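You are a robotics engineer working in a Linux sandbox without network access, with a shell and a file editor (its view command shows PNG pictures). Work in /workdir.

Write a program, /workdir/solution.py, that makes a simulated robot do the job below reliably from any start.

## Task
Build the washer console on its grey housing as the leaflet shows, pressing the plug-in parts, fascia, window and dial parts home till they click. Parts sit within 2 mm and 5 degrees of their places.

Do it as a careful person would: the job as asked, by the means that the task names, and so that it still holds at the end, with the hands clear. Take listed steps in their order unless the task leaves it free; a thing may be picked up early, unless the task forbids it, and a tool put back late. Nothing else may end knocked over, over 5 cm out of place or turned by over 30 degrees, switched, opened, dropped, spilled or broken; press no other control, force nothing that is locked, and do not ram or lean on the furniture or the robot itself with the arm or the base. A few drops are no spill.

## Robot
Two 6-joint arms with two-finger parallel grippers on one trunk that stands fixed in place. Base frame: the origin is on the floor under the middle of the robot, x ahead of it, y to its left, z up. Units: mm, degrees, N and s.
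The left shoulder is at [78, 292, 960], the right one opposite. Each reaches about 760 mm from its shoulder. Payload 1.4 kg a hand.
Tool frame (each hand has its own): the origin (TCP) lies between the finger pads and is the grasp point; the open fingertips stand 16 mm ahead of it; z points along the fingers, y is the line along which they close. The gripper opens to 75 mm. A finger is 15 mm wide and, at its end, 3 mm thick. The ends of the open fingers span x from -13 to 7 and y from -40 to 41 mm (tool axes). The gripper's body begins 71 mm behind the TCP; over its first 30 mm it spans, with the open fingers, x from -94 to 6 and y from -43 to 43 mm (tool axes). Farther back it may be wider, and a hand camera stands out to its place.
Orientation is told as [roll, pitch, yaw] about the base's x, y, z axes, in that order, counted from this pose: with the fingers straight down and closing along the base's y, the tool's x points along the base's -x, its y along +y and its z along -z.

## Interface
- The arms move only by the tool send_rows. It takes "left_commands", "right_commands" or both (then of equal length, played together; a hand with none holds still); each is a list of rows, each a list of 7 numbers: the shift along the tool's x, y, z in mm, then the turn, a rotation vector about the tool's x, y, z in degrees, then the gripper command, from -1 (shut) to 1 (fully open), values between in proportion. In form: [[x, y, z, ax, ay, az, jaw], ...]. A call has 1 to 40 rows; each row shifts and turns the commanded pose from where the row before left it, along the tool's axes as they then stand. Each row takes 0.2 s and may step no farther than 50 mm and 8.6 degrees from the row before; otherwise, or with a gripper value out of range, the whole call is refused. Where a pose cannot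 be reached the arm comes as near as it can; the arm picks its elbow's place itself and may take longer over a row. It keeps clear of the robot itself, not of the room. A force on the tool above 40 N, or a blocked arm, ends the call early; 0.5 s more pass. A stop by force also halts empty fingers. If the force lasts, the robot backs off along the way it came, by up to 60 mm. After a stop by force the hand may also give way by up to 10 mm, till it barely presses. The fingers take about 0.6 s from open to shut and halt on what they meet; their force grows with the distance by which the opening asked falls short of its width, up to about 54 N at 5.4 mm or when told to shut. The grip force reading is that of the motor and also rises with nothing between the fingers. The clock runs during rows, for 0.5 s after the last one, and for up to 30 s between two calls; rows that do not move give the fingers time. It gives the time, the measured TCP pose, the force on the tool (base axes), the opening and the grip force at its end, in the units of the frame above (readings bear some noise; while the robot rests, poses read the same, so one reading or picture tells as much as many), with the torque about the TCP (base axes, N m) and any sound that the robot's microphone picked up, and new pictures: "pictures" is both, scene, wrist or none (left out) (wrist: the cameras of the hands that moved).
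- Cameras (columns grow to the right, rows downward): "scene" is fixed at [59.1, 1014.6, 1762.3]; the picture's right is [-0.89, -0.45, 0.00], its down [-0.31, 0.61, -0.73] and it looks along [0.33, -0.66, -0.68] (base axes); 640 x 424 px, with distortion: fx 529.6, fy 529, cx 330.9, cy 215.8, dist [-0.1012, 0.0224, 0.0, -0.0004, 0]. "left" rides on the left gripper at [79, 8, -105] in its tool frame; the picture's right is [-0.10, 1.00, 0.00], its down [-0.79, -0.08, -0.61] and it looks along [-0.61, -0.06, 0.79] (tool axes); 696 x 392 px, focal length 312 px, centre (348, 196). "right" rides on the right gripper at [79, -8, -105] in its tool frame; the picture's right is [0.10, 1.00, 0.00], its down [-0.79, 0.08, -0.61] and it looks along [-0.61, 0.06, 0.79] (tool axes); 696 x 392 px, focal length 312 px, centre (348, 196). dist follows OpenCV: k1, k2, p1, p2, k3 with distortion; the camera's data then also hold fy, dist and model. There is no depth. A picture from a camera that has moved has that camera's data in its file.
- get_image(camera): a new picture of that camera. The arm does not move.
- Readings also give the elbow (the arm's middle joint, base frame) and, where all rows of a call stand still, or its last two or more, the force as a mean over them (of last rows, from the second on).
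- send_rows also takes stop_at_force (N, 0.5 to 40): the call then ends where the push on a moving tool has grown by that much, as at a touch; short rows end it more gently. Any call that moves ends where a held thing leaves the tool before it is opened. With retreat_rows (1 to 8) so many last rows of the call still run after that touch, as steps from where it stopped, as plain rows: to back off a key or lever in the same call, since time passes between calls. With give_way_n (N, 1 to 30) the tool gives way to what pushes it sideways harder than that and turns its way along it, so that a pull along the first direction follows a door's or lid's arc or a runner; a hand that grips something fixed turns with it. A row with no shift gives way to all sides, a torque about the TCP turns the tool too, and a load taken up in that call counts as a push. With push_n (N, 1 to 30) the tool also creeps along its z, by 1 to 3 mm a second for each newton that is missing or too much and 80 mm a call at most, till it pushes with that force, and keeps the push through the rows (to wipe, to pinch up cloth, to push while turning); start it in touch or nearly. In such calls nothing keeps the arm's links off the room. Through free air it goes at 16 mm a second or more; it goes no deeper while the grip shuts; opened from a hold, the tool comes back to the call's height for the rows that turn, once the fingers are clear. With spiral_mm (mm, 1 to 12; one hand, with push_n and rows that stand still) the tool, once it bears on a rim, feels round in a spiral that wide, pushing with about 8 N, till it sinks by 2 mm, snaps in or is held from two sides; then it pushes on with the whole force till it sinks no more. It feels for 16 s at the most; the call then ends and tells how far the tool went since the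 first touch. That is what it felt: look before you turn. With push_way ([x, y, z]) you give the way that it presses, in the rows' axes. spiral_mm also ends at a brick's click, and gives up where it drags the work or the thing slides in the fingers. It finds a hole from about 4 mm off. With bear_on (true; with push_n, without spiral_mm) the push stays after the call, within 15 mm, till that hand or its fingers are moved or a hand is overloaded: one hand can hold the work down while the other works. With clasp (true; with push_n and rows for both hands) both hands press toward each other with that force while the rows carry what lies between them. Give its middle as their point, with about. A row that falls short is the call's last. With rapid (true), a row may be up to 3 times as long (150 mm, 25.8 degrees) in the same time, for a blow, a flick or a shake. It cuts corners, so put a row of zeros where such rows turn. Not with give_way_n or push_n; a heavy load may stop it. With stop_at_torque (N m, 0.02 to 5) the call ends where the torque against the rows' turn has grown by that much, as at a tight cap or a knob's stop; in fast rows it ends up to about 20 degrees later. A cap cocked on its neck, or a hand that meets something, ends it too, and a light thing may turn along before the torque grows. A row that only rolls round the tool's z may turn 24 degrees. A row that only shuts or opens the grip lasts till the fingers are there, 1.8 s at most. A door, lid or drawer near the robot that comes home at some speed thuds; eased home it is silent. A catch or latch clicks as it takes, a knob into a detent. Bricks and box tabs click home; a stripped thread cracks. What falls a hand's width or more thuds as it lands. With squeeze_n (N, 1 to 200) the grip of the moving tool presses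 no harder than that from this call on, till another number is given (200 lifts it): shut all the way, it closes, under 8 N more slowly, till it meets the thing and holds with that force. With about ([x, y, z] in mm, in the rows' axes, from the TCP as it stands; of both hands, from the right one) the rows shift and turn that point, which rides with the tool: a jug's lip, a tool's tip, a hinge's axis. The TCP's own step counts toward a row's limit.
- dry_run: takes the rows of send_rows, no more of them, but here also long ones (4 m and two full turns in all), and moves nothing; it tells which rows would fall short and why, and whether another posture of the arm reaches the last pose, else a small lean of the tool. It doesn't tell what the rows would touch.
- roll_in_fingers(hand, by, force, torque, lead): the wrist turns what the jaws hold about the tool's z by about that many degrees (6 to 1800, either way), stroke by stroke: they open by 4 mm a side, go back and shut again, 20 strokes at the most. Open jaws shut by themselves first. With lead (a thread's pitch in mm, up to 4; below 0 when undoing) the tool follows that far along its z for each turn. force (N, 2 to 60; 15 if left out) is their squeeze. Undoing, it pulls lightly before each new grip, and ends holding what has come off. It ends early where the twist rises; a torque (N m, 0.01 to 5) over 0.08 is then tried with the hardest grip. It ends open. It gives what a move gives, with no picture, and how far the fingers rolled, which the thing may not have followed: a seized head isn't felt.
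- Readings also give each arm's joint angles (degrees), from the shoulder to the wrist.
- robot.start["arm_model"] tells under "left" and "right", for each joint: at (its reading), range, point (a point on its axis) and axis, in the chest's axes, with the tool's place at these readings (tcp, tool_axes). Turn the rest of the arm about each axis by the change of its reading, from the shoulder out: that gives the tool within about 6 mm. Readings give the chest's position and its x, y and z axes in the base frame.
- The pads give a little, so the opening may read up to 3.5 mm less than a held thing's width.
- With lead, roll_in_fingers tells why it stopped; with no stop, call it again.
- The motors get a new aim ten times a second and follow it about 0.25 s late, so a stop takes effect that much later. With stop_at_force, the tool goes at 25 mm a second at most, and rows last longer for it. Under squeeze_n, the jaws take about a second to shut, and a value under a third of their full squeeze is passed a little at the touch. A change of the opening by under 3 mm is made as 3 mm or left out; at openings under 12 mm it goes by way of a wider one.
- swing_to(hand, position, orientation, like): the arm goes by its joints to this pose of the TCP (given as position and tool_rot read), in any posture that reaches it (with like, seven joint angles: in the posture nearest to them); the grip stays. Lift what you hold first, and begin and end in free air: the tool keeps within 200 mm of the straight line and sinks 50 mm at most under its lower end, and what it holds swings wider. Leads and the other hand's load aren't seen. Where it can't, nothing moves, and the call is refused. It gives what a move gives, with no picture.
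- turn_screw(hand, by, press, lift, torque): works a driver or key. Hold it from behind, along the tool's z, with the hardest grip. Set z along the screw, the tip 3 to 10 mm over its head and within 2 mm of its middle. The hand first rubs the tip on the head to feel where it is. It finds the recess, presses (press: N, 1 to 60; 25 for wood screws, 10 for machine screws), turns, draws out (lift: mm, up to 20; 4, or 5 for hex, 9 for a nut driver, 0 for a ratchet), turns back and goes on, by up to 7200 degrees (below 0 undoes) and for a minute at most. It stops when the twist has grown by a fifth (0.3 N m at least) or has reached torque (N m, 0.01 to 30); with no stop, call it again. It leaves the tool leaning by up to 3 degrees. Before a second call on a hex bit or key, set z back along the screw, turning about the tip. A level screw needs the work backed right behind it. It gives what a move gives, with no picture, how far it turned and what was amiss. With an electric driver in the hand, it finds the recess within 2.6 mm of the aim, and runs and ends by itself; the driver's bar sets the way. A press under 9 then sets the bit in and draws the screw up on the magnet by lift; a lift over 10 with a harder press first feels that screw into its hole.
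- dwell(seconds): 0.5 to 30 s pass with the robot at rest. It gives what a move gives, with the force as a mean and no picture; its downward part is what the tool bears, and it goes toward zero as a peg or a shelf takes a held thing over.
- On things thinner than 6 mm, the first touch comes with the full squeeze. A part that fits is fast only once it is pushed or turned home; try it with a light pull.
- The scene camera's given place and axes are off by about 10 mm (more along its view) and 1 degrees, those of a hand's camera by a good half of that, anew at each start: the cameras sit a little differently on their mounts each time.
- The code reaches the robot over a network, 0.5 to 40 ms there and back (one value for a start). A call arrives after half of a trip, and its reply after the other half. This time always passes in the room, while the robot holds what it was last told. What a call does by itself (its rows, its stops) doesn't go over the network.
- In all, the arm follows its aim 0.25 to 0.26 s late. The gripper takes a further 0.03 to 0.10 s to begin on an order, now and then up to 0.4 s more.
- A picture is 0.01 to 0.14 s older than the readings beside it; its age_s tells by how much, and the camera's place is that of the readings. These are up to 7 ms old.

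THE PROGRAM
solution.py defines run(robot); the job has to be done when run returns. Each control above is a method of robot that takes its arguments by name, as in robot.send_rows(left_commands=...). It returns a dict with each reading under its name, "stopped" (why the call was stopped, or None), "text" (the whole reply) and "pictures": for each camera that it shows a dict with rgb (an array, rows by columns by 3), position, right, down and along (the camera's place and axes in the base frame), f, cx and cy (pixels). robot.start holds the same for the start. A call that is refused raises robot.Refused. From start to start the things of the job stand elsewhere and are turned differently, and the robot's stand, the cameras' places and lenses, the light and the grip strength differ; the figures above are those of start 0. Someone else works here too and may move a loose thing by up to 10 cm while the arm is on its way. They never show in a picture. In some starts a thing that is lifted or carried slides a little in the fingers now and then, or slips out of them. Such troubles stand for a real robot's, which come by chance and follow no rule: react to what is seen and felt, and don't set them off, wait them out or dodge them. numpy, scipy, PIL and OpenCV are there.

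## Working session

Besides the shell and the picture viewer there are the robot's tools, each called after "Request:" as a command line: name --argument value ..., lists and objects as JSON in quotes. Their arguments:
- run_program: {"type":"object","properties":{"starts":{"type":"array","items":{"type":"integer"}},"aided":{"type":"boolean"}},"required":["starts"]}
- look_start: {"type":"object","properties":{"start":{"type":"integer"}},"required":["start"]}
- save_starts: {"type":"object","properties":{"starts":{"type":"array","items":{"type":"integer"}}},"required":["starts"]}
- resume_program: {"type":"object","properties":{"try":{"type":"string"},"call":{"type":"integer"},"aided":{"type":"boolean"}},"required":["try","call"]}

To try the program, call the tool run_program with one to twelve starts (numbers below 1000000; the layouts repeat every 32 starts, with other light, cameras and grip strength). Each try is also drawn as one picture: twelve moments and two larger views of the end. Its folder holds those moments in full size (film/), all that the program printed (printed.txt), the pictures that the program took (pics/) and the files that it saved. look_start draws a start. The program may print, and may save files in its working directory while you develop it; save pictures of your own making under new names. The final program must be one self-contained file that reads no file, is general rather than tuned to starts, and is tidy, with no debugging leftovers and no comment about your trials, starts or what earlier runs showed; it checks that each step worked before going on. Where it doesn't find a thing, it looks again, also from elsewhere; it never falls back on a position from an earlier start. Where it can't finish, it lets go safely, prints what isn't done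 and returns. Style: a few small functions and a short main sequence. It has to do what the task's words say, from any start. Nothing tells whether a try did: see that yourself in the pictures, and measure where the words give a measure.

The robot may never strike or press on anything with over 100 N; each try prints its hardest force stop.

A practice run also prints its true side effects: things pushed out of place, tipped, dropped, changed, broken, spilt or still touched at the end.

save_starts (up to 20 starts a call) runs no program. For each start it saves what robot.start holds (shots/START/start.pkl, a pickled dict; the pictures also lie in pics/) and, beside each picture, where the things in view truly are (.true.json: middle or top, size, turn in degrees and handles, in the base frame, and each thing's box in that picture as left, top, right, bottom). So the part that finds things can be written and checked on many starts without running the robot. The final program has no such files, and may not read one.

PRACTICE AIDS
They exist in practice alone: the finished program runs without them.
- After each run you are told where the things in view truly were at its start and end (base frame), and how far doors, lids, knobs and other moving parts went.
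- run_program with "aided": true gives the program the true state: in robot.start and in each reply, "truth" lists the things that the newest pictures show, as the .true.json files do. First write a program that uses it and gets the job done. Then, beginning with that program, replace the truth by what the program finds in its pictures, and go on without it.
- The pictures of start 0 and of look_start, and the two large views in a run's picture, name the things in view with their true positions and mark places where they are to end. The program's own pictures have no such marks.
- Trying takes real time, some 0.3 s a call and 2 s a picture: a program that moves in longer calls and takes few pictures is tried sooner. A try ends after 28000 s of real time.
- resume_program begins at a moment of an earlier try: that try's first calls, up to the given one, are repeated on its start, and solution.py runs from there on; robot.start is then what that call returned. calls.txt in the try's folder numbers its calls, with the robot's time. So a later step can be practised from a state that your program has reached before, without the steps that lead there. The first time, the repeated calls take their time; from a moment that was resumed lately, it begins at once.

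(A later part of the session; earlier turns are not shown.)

View /workdir/v/a.png

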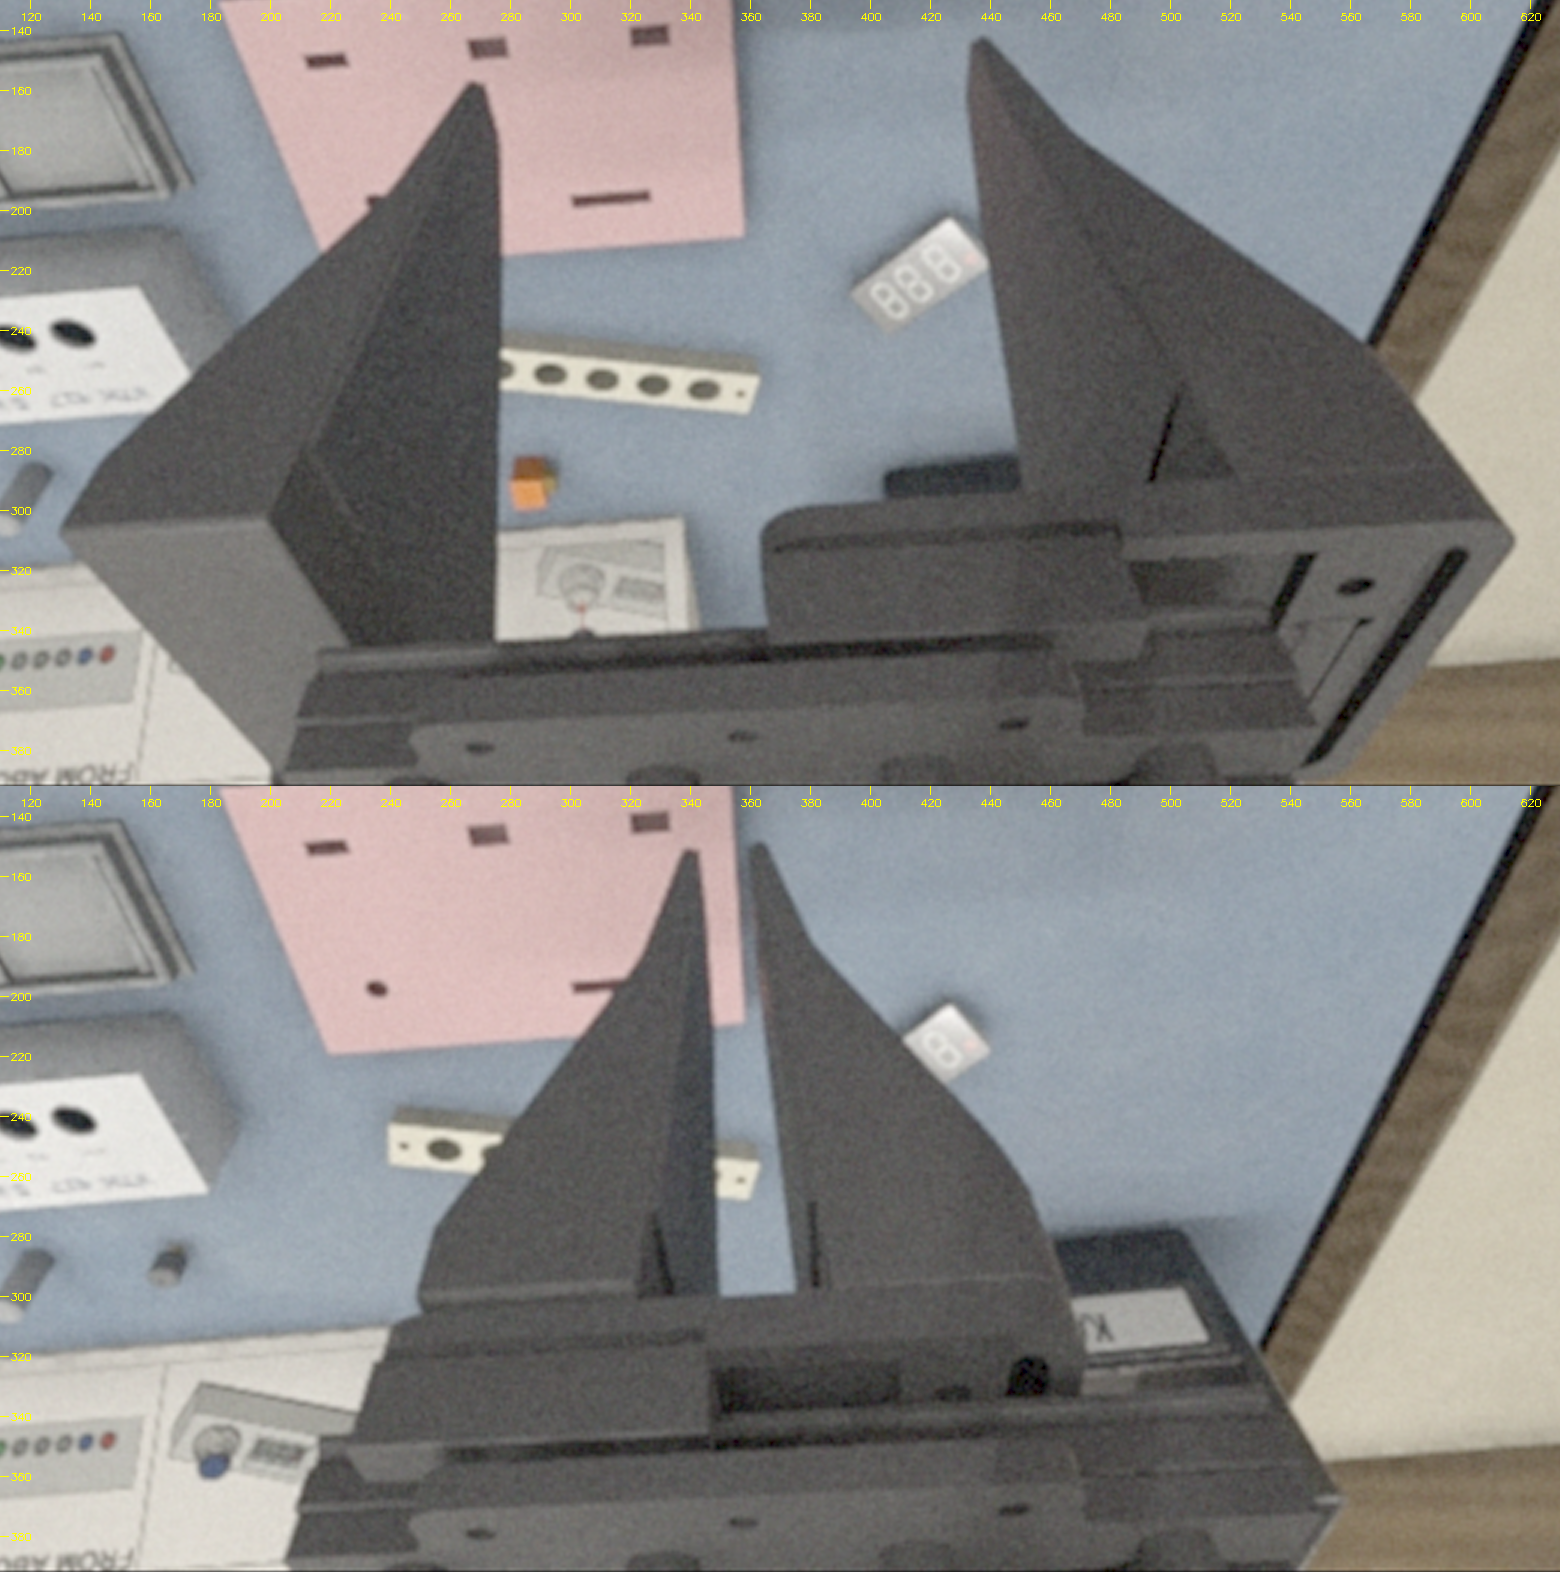

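```bash
cd /workdir; ls; ls src dev exp; wc -l src/* dev/*.py exp/*.py
```

```text
dev
exp
geo.py
k1.py
k2.py
lst.py
mont.py
pics
rot.py
runs
shots
solution.py
src
start0
tri.py
v
zoom.py
dev:
ffit.py
pm.py

exp:
base.py
e1.py
e2.py
e3.py
e4.py
kin.py

src:
a_geom.py
b_solid.py
d_view.py
   78 src/a_geom.py
  130 src/b_solid.py
  195 src/d_view.py
   40 dev/ffit.py
  110 dev/pm.py
   82 exp/base.py
   15 exp/e1.py
   21 exp/e2.py
   10 exp/e3.py
   17 exp/e4.py
   26 exp/kin.py
  724 total
```

```bash
cd /workdir; cat src/a_geom.py src/b_solid.py src/d_view.py
```

```text
"""Builds the washer console as its leaflet shows.

Every part has a small solid model. The hand cameras fit these models to the edges in their pictures,
which gives where the hand, what it holds and the work truly are. Units: mm, N and degrees.
"""
import itertools

import cv2
import numpy as np
from scipy import ndimage
from scipy.spatial import ConvexHull
from scipy.spatial.transform import Rotation

TABLE = 740.0
UP = np.array([0.0, 0.0, 1.0])


class Trouble(Exception):
    """A step did not work."""


# ---------------------------------------------------------------- poses (4 x 4 matrices)

def shift(x=0.0, y=0.0, z=0.0):
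    T = np.eye(4)
    T[:3, 3] = x, y, z
    return T


def turn(axis, degrees):
    """A turn about the x, y or z axis (0, 1, 2)."""
    c, s = np.cos(np.radians(degrees)), np.sin(np.radians(degrees))
    i, j = (axis + 1) % 3, (axis + 2) % 3
    T = np.eye(4)
    T[i, i], T[i, j], T[j, i], T[j, j] = c, -s, s, c
    return T


def twist(v):
    """The pose given by a shift and a rotation vector."""
    T = shift(*v[:3])
    T[:3, :3] = cv2.Rodrigues(np.radians(np.asarray(v[3:], float)))[0]
    return T


def untwist(T):
    return np.r_[T[:3, 3], Rotation.from_matrix(T[:3, :3]).as_rotvec(degrees=True)]


def inv(T):
    out = np.eye(4)
    out[:3, :3] = T[:3, :3].T
    out[:3, 3] = -T[:3, :3].T @ T[:3, 3]
    return out


def apply(T, points):
    return np.asarray(points, float) @ T[:3, :3].T + T[:3, 3]


def length(v):
    return np.sqrt(np.sum(np.square(v), axis=-1))


def unit(v):
    return v / np.maximum(length(v), 1e-9)[..., None]


def heading(v):
    return np.degrees(np.arctan2(v[1], v[0]))


def angle(a, b):
    return np.degrees(np.arccos(np.clip(np.dot(a, b), -1, 1)))


def wrap(degrees):
    return (degrees + 180) % 360 - 180


# ---------------------------------------------------------------- solid models

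class Solid:
    """A convex solid, less its holes. `disc` (x, y, radius) makes it an upright cylinder."""

    def __init__(self, corners, planes, lines, colour, holes=(), disc=None):
        self.corners, self.planes = np.array(corners, float), np.array(planes, float)
        self.lines, self.colour, self.holes, self.disc = lines, np.array(colour, float), holes, disc
        self.middle = (self.corners.min(0) + self.corners.max(0)) / 2
        self.radius = length(self.corners - self.middle).max()
        self.rims = self._rims()

    def _rims(self):
        """Points on the sharp edges, with the edges' directions."""
        out = [line_points(a, b) for a, b in self.lines]
        if self.disc:
            x, y, r = self.disc
            a = np.linspace(0, 2 * np.pi, int(8 + 2 * round(r)), endpoint=False)
            c, s, o = np.cos(a), np.sin(a), 0 * a
            out += [np.c_[x + r * c, y + r * s, o + z, -s, c, o] for z in self.corners[[0, -1], 2]]
        return np.vstack(out)

    def edges(self, eye):
        """The edge points as seen from `eye`, with those of the holes."""
        out = [self.rims] + [hole.edges(eye) for hole in self.holes]
        if self.disc:
            x, y, r = self.disc
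            far = np.hypot(eye[0] - x, eye[1] - y)
            for side in (-1, 1) if far > r else ():
                a = np.arctan2(eye[1] - y, eye[0] - x) + side * np.arccos(r / far)
                out.append(line_points(*[(x + r * np.cos(a), y + r * np.sin(a), z) for z in self.corners[[0, -1], 2]]))
        return np.vstack(out)

    def span(self, eye, rays):
        """Where the rays enter and leave the solid, and its normals there."""
        rate = rays @ self.planes[:, :3].T
        rate[np.abs(rate) < 1e-9] = 1e-9
        t = (self.planes[:, 3] - self.planes[:, :3] @ eye) / rate
        near, far = np.where(rate < 0, t, -1e9), np.where(rate > 0, t, 1e9)
        t0, t1 = near.max(1), far.min(1)
        n0, n1 = self.planes[near.argmax(1), :3], self.planes[far.argmin(1), :3]
        if self.disc:
            off, flat = eye[:2] - self.disc[:2], rays[:, :2]
            a, b = np.sum(flat * flat, 1) + 1e-12, flat @ off
            square = b * b - a * (off @ off - self.disc[2] ** 2)
            root = np.sqrt(np.maximum(square, 0))
            for t, n, sign in ((t0, n0, -1), (t1, n1, 1)):
                side = (sign * root - b) / a
                on = sign * side < sign * t
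                t[on] = side[on]
                n[on] = np.c_[(off + flat[on] * side[on, None]) / self.disc[2], np.zeros(on.sum())]
            t1[square <= 0] = -1e9
        return t0, t1, n0, n1

    def hit(self, eye, rays):
        """Distance to the surface along each ray (inf for a miss), its normal, and whether it is in a hole."""
        t, leave, normal, _ = self.span(eye, rays)
        inner = np.zeros(len(rays), bool)
        for hole in self.holes:
            h0, h1, _, wall = hole.span(eye, rays)
            through = (h0 <= t + 1e-3) & (h1 > t)
            t[through], normal[through] = h1[through], -wall[through]
            inner |= through
        return np.where((t < leave - 1e-3) & (t > 0), t, np.inf), normal, inner

    def distance(self, points):
        """About how far the points lie outside the solid."""
        d = (points @ self.planes[:, :3].T - self.planes[:, 3]).max(1)
        return np.maximum(d, length(points[:, :2] - self.disc[:2]) - self.disc[2]) if self.disc else d


def line_points(a, b):
    a, b = np.array(a, float), np.array(b, float)
    size = round(length(b - a) / 4) * 4 + 1
    count = int(max(2, size / np.clip(size / 8, 2, 6)))
    part = (np.arange(count)[:, None] + 0.5) / count
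    return np.c_[a + part * (b - a), np.tile(unit(b - a), (count, 1))]


def box(x, y, long, wide, z0, z1, colour=(0, 0, 0), holes=()):
    low, high = np.array([x - long / 2, y - wide / 2, z0]), np.array([x + long / 2, y + wide / 2, z1])
    corners = [np.where(pick, high, low) for pick in itertools.product((0, 1), repeat=3)]
    lines = [(corners[i], corners[i + bit]) for bit in (1, 2, 4) for i in range(8) if not i & bit]
    return Solid(corners, np.r_[np.c_[np.eye(3), high], np.c_[-np.eye(3), -low]], lines, colour, holes)


def disc(x, y, across, z0, z1, colour=(0, 0, 0), holes=()):
    r, around = across / 2, np.linspace(0, 2 * np.pi, 12, endpoint=False)
    corners = [(x + r * np.cos(a), y + r * np.sin(a), z) for z in (z0, z1) for a in around]
    return Solid(corners, [(0, 0, 1, z1), (0, 0, -1, -z0)], [], colour, holes, np.array([x, y, r]))


def hull(corners, lines, colour):
    planes = np.unique(ConvexHull(corners).equations.round(4), axis=0) * [1, 1, 1, -1]
    return Solid(corners, planes, [(corners[i], corners[j]) for i, j in lines], colour)


class Body:
    """Solids at a pose."""

    def __init__(self, solids, pose):
        self.solids, self.pose = solids, pose

    def corners(self):
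        return apply(self.pose, np.vstack([solid.corners for solid in self.solids]))

    def distance(self, points):
        local = apply(inv(self.pose), points)
        return np.min([solid.distance(local) for solid in self.solids], axis=0)


def cast(bodies, eye, rays):
    """For each unit ray: how far it goes, the colour that it should meet, and which body (-1: the table)."""
    depth = np.where(rays[:, 2] < -1e-3, (TABLE - 1 - eye[2]) / np.minimum(rays[:, 2], -1e-3), 1e5)
    colour, which = np.tile(BLUE_TOP, (len(rays), 1)), np.full(len(rays), -1)
    for number, body in enumerate(bodies):
        R = body.pose[:3, :3]
        local_eye, local = R.T @ (eye - body.pose[:3, 3]), rays @ R
        for solid in body.solids:
            to = solid.middle - local_eye
            near = np.flatnonzero(to @ to - (local @ to) ** 2 < solid.radius ** 2)
            if len(near):
                t, normal, inner = solid.hit(local_eye, local[near])
                first = t < depth[near]
                light = (0.58 + 0.42 * normal[first] @ R[2]).clip(0.35) * np.where(inner[first], 0.7, 1)
                near = near[first]
                depth[near], colour[near], which[near] = t[first], solid.colour * light[:, None], number
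    return depth, colour, which


# ---------------------------------------------------------------- pictures and edge fitting

OPPONENT = np.array([[1 / 3, 1 / 3, 1 / 3], [1.2, -1.2, 0], [-0.7, -0.7, 1.4]], np.float32)


class View:
    """A picture, with its colours scaled so that the table has its usual blue, and the camera's pose."""

    def __init__(self, picture, pose=None):
        self.focal = np.array([picture["f"], picture.get("fy", picture["f"])])
        self.centre = np.array([picture["cx"], picture["cy"]])
        self.pose = told_pose(picture) if pose is None else pose
        rgb = np.asarray(picture["rgb"], np.float32)
        if "dist" in picture:
            K = np.array([[self.focal[0], 0, self.centre[0]], [0, self.focal[1], self.centre[1]], [0, 0, 1]])
            rgb = cv2.undistort(rgb, K, np.array(picture["dist"], float))
        self.rgb = cv2.GaussianBlur(rgb * (BLUE_TOP / table_colour(rgb)).astype(np.float32), (0, 0), 0.6)
        self.tones = self.rgb @ OPPONENT.T
        self.size = np.array(rgb.shape[1::-1])
        self.riders = []

    def project(self, points):
        local = apply(inv(self.pose), points)
        return local[..., :2] / np.maximum(local[..., 2:], 1) * self.focal + self.centre

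    def rays(self, pixels):
        flat = (np.asarray(pixels, float) - self.centre) / self.focal
        return unit(np.c_[flat, np.ones(len(flat))]) @ self.pose[:3, :3].T

    def on_level(self, pixels, z):
        rays = self.rays(pixels)
        return self.pose[:3, 3] + rays * ((z - self.pose[2, 3]) / np.minimum(rays[:, 2:], -1e-3))

    def shows(self, pixels, margin=3):
        return np.all((pixels >= margin) & (pixels <= self.size - 1 - margin), axis=-1)

    def carried(self):
        """The fingers and what they hold, which ride with the camera."""
        return [Body(rider.solids, self.pose @ rider.pose) for rider in self.riders]


def told_pose(picture):
    T = shift(*picture["position"])
    T[:3, :3] = Rotation.from_matrix(np.c_[picture["right"], picture["down"], picture["along"]]).as_matrix()
    return T


def table_colour(rgb):
    """The colour of the well lit parts of the blue table top."""
    small = cv2.resize(rgb, None, fx=0.2, fy=0.2, interpolation=cv2.INTER_AREA).reshape(-1, 3) + 1
    hue = np.log(small[:, [0, 2]] / small[:, 1:2])
    usual = np.log(BLUE_TOP[[0, 2]] / BLUE_TOP[1])
    near = np.ones(len(small), bool)
    for width in (0.19, 0.13, 0.09, 0.07):
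        close = (length(hue - usual) < width) & (hue[:, 1] - hue[:, 0] > 0.17) & (small[:, 1] > 50)
        if close.sum() > 30:
            near, usual = close, np.median(hue[close], axis=0)
    return np.exp([usual[0], 0, usual[1]]) * np.percentile(small[near, 1], 60)


def sample(image, pixels):
    pixels = pixels.astype(np.float32)
    return cv2.remap(image, pixels[..., 0], pixels[..., 1], cv2.INTER_LINEAR, borderMode=cv2.BORDER_REPLICATE)


class Outline:
    """The edges of a body that a view should show, and the step in colour expected across each."""

    def __init__(self, view, body, others=(), riders=True):
        self.view, self.body = view, body
        eye = view.pose[:3, 3]
        edges = np.vstack([solid.edges(apply(inv(body.pose), eye)) for solid in body.solids])
        self.local, self.along = edges[:, :3], edges[:, 3:]
        ahead = (apply(body.pose, self.local) - eye) @ view.pose[:3, 2] > 30
        self.keep(ahead & view.shows(self.pixels()[0], 5))
        pixels, normal = self.pixels()
        bodies = [body, *others] + (view.carried() if riders else [])
        rays = view.rays(np.vstack([pixels + k * normal for k in (-0.7, 0.7, -3.5, 3.5)]))
        depth, colour, which = (a.reshape(4, len(pixels), *a.shape[1:]) for a in cast(bodies, eye, rays))
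        gap = depth - length(apply(body.pose, self.local) - eye)
        own = (which[:2] == 0) & (np.abs(gap[:2]) < 6)
        covered = ((which > 0) & (gap < -6)).any(0) | (gap[:2] < -6).all(0) | (gap[:2] < -12).any(0)
        self.step = (colour[1] - colour[0]) @ OPPONENT.T
        self.keep(own.any(0) & ~covered & (length(self.step) > 12))

    def keep(self, which):
        for name in ("local", "along", "step"):
            if hasattr(self, name):
                setattr(self, name, getattr(self, name)[which])

    def pixels(self):
        """Where the edges lie in the picture, and their normals there."""
        at = self.view.project(apply(self.body.pose, self.local))
        way = unit(self.view.project(apply(self.body.pose, self.local + 0.1 * self.along)) - at)
        return at, way[:, ::-1] * [1, -1]

    def profiles(self, reach):
        """Offsets along the normals; at each, the colour gradient as expected, and how like the edge it is."""
        at, normal = self.pixels()
        offsets = np.arange(-2 * reach - 2, 2 * reach + 3) / 2
        line = at[:, None] + offsets[:, None] * normal[:, None]
        side = (normal[:, ::-1] * [1, -1])[:, None]
        tones = sum(sample(self.view.tones, line + k * side) for k in (-1, 0, 1)) / 3
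        change = tones[:, 4:] - tones[:, :-4]
        rise = np.einsum("nsc,nc->ns", change, unit(self.step))
        like = np.clip(rise / (length(change) + 2), 0, 1) * np.tanh(rise.clip(0) / (0.2 * length(self.step)[:, None] + 4))
        return offsets[2:-2], rise, like

    def measure(self, reach):
        """Finds each edge within `reach` pixels; keeps its line in the picture and a weight."""
        at, self.normal = self.pixels()
        self.weight, self.level = np.zeros(len(at)), np.zeros(len(at))
        if len(at):
            offsets, rise, like = self.profiles(reach + 1)
            peak = (rise[:, 1:-1] >= rise[:, :-2]) & (rise[:, 1:-1] > rise[:, 2:])
            strong = np.sqrt(rise.clip(0) / np.maximum(rise.max(1, keepdims=True), 1))
            merit = (like * strong * np.exp(-0.5 * (offsets / (reach + 1)) ** 2))[:, 1:-1] * peak
            rows, best = np.arange(len(at)), merit.argmax(1) + 1
            a, b, c = (rise[rows, best + k] for k in (-1, 0, 1))
            found = offsets[best] + 0.25 * np.clip((a - c) / np.minimum(a - 2 * b + c, -1e-6), -1, 1)
            self.level = np.sum(at * self.normal, 1) + found
            self.weight = like[rows, best] ** 2 * (merit.max(1) > 0.1)

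    def misses(self):
        """How far, in pixels, each edge lies from where it was found, and the gradient of that in space."""
        points = apply(self.body.pose, self.local)
        local = apply(inv(self.view.pose), points)
        scaled = self.normal * self.view.focal / local[:, 2:]
        gradient = np.c_[scaled, -np.sum(scaled * local[:, :2], 1) / local[:, 2]] @ self.view.pose[:3, :3].T
        return np.sum(self.view.project(points) * self.normal, 1) - self.level, points, gradient

    def support(self):
        """The share of the expected edges that the picture shows at their places."""
        if not len(self.local):
            return 0.0
        self.measure(2)
        return float(np.mean(np.sqrt(self.weight) * np.exp(-0.5 * (self.misses()[0] / 0.9) ** 2)))


class Free:
    """Lets the pose of a view or body vary in a fit: by `sigma` along and about the axes of `frame`."""

    def __init__(self, owner, sigma, frame=None):
        self.owner, self.sigma = owner, np.maximum(sigma, 1e-3)
        self.frame = shift(*owner.pose[:3, 3]) if frame is None else frame
        self.rest, self.value = inv(self.frame) @ owner.pose, np.zeros(6)

    def nudge(self, step):
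        self.value = self.value + step
        self.owner.pose = self.frame @ twist(self.value) @ self.rest

    def jacobian(self, points, gradient):
        arm = points - apply(self.frame, self.value[:3])
        return np.c_[gradient @ self.frame[:3, :3], np.radians(np.cross(arm, gradient) @ self.frame[:3, :3])]


def fit(outlines, frees, reaches=(6, 4, 3, 2, 2), noise=0.7):
    """Moves the free poses till the outlines lie on the edges of their pictures. Gives the covariance."""
    prior = np.concatenate([free.sigma for free in frees]) ** -2.0
    for reach in reaches:
        for outline in outlines:
            outline.measure(reach)
        for scale in (reach, reach / 2, reach / 4):
            H, g = np.diag(prior), prior * np.concatenate([free.value for free in frees])
            for outline in outlines:
                miss, points, gradient = outline.misses()
                sign = {id(outline.body): 1, id(outline.view): -1}
                J = np.hstack([sign[id(free.owner)] * free.jacobian(points, gradient) if id(free.owner) in sign
                               else np.zeros((len(miss), 6)) for free in frees])
                weight = outline.weight / (1 + (miss / scale) ** 2) ** 2 / (noise * max(1, scale)) ** 2
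                H += J.T @ (J * weight[:, None])
                g += J.T @ (weight * miss)
            for free, step in zip(frees, np.linalg.solve(H, -g).reshape(-1, 6)):
                free.nudge(step)
    return np.linalg.inv(H)


def best_shift(outlines, reach, stride=1):
    """The shift in pixels at which the outlines of one view meet the most edges, and the share that they meet."""
    at, normal = (np.vstack(a) for a in zip(*[outline.pixels() for outline in outlines]))
    step = np.vstack([outline.step for outline in outlines])
    if len(at) < 5:
        return np.zeros(2), 0.0
    few = slice(None, None, 1 + len(at) // 300)
    at, normal, step, tones = at[few], normal[few], step[few], outlines[0].view.tones
    span = np.arange(-reach, reach + 1, stride)
    shifts = np.stack(np.meshgrid(span, span), -1).reshape(-1, 2)
    grid, across = at[:, None] + shifts, (0.8 + 0.4 * stride) * normal[:, None]
    change = sample(tones, grid + across) - sample(tones, grid - across)
    rise = np.einsum("nsc,nc->ns", change, unit(step).astype(np.float32)).clip(0)
    score = np.mean(rise / (length(change) + 2) * np.tanh(rise / (0.3 * length(step)[:, None] + 4)), axis=0)
    best = np.argmax(score * (1 - 0.1 * (length(shifts) / reach) ** 2))
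    return shifts[best].astype(float), float(score[best])
```

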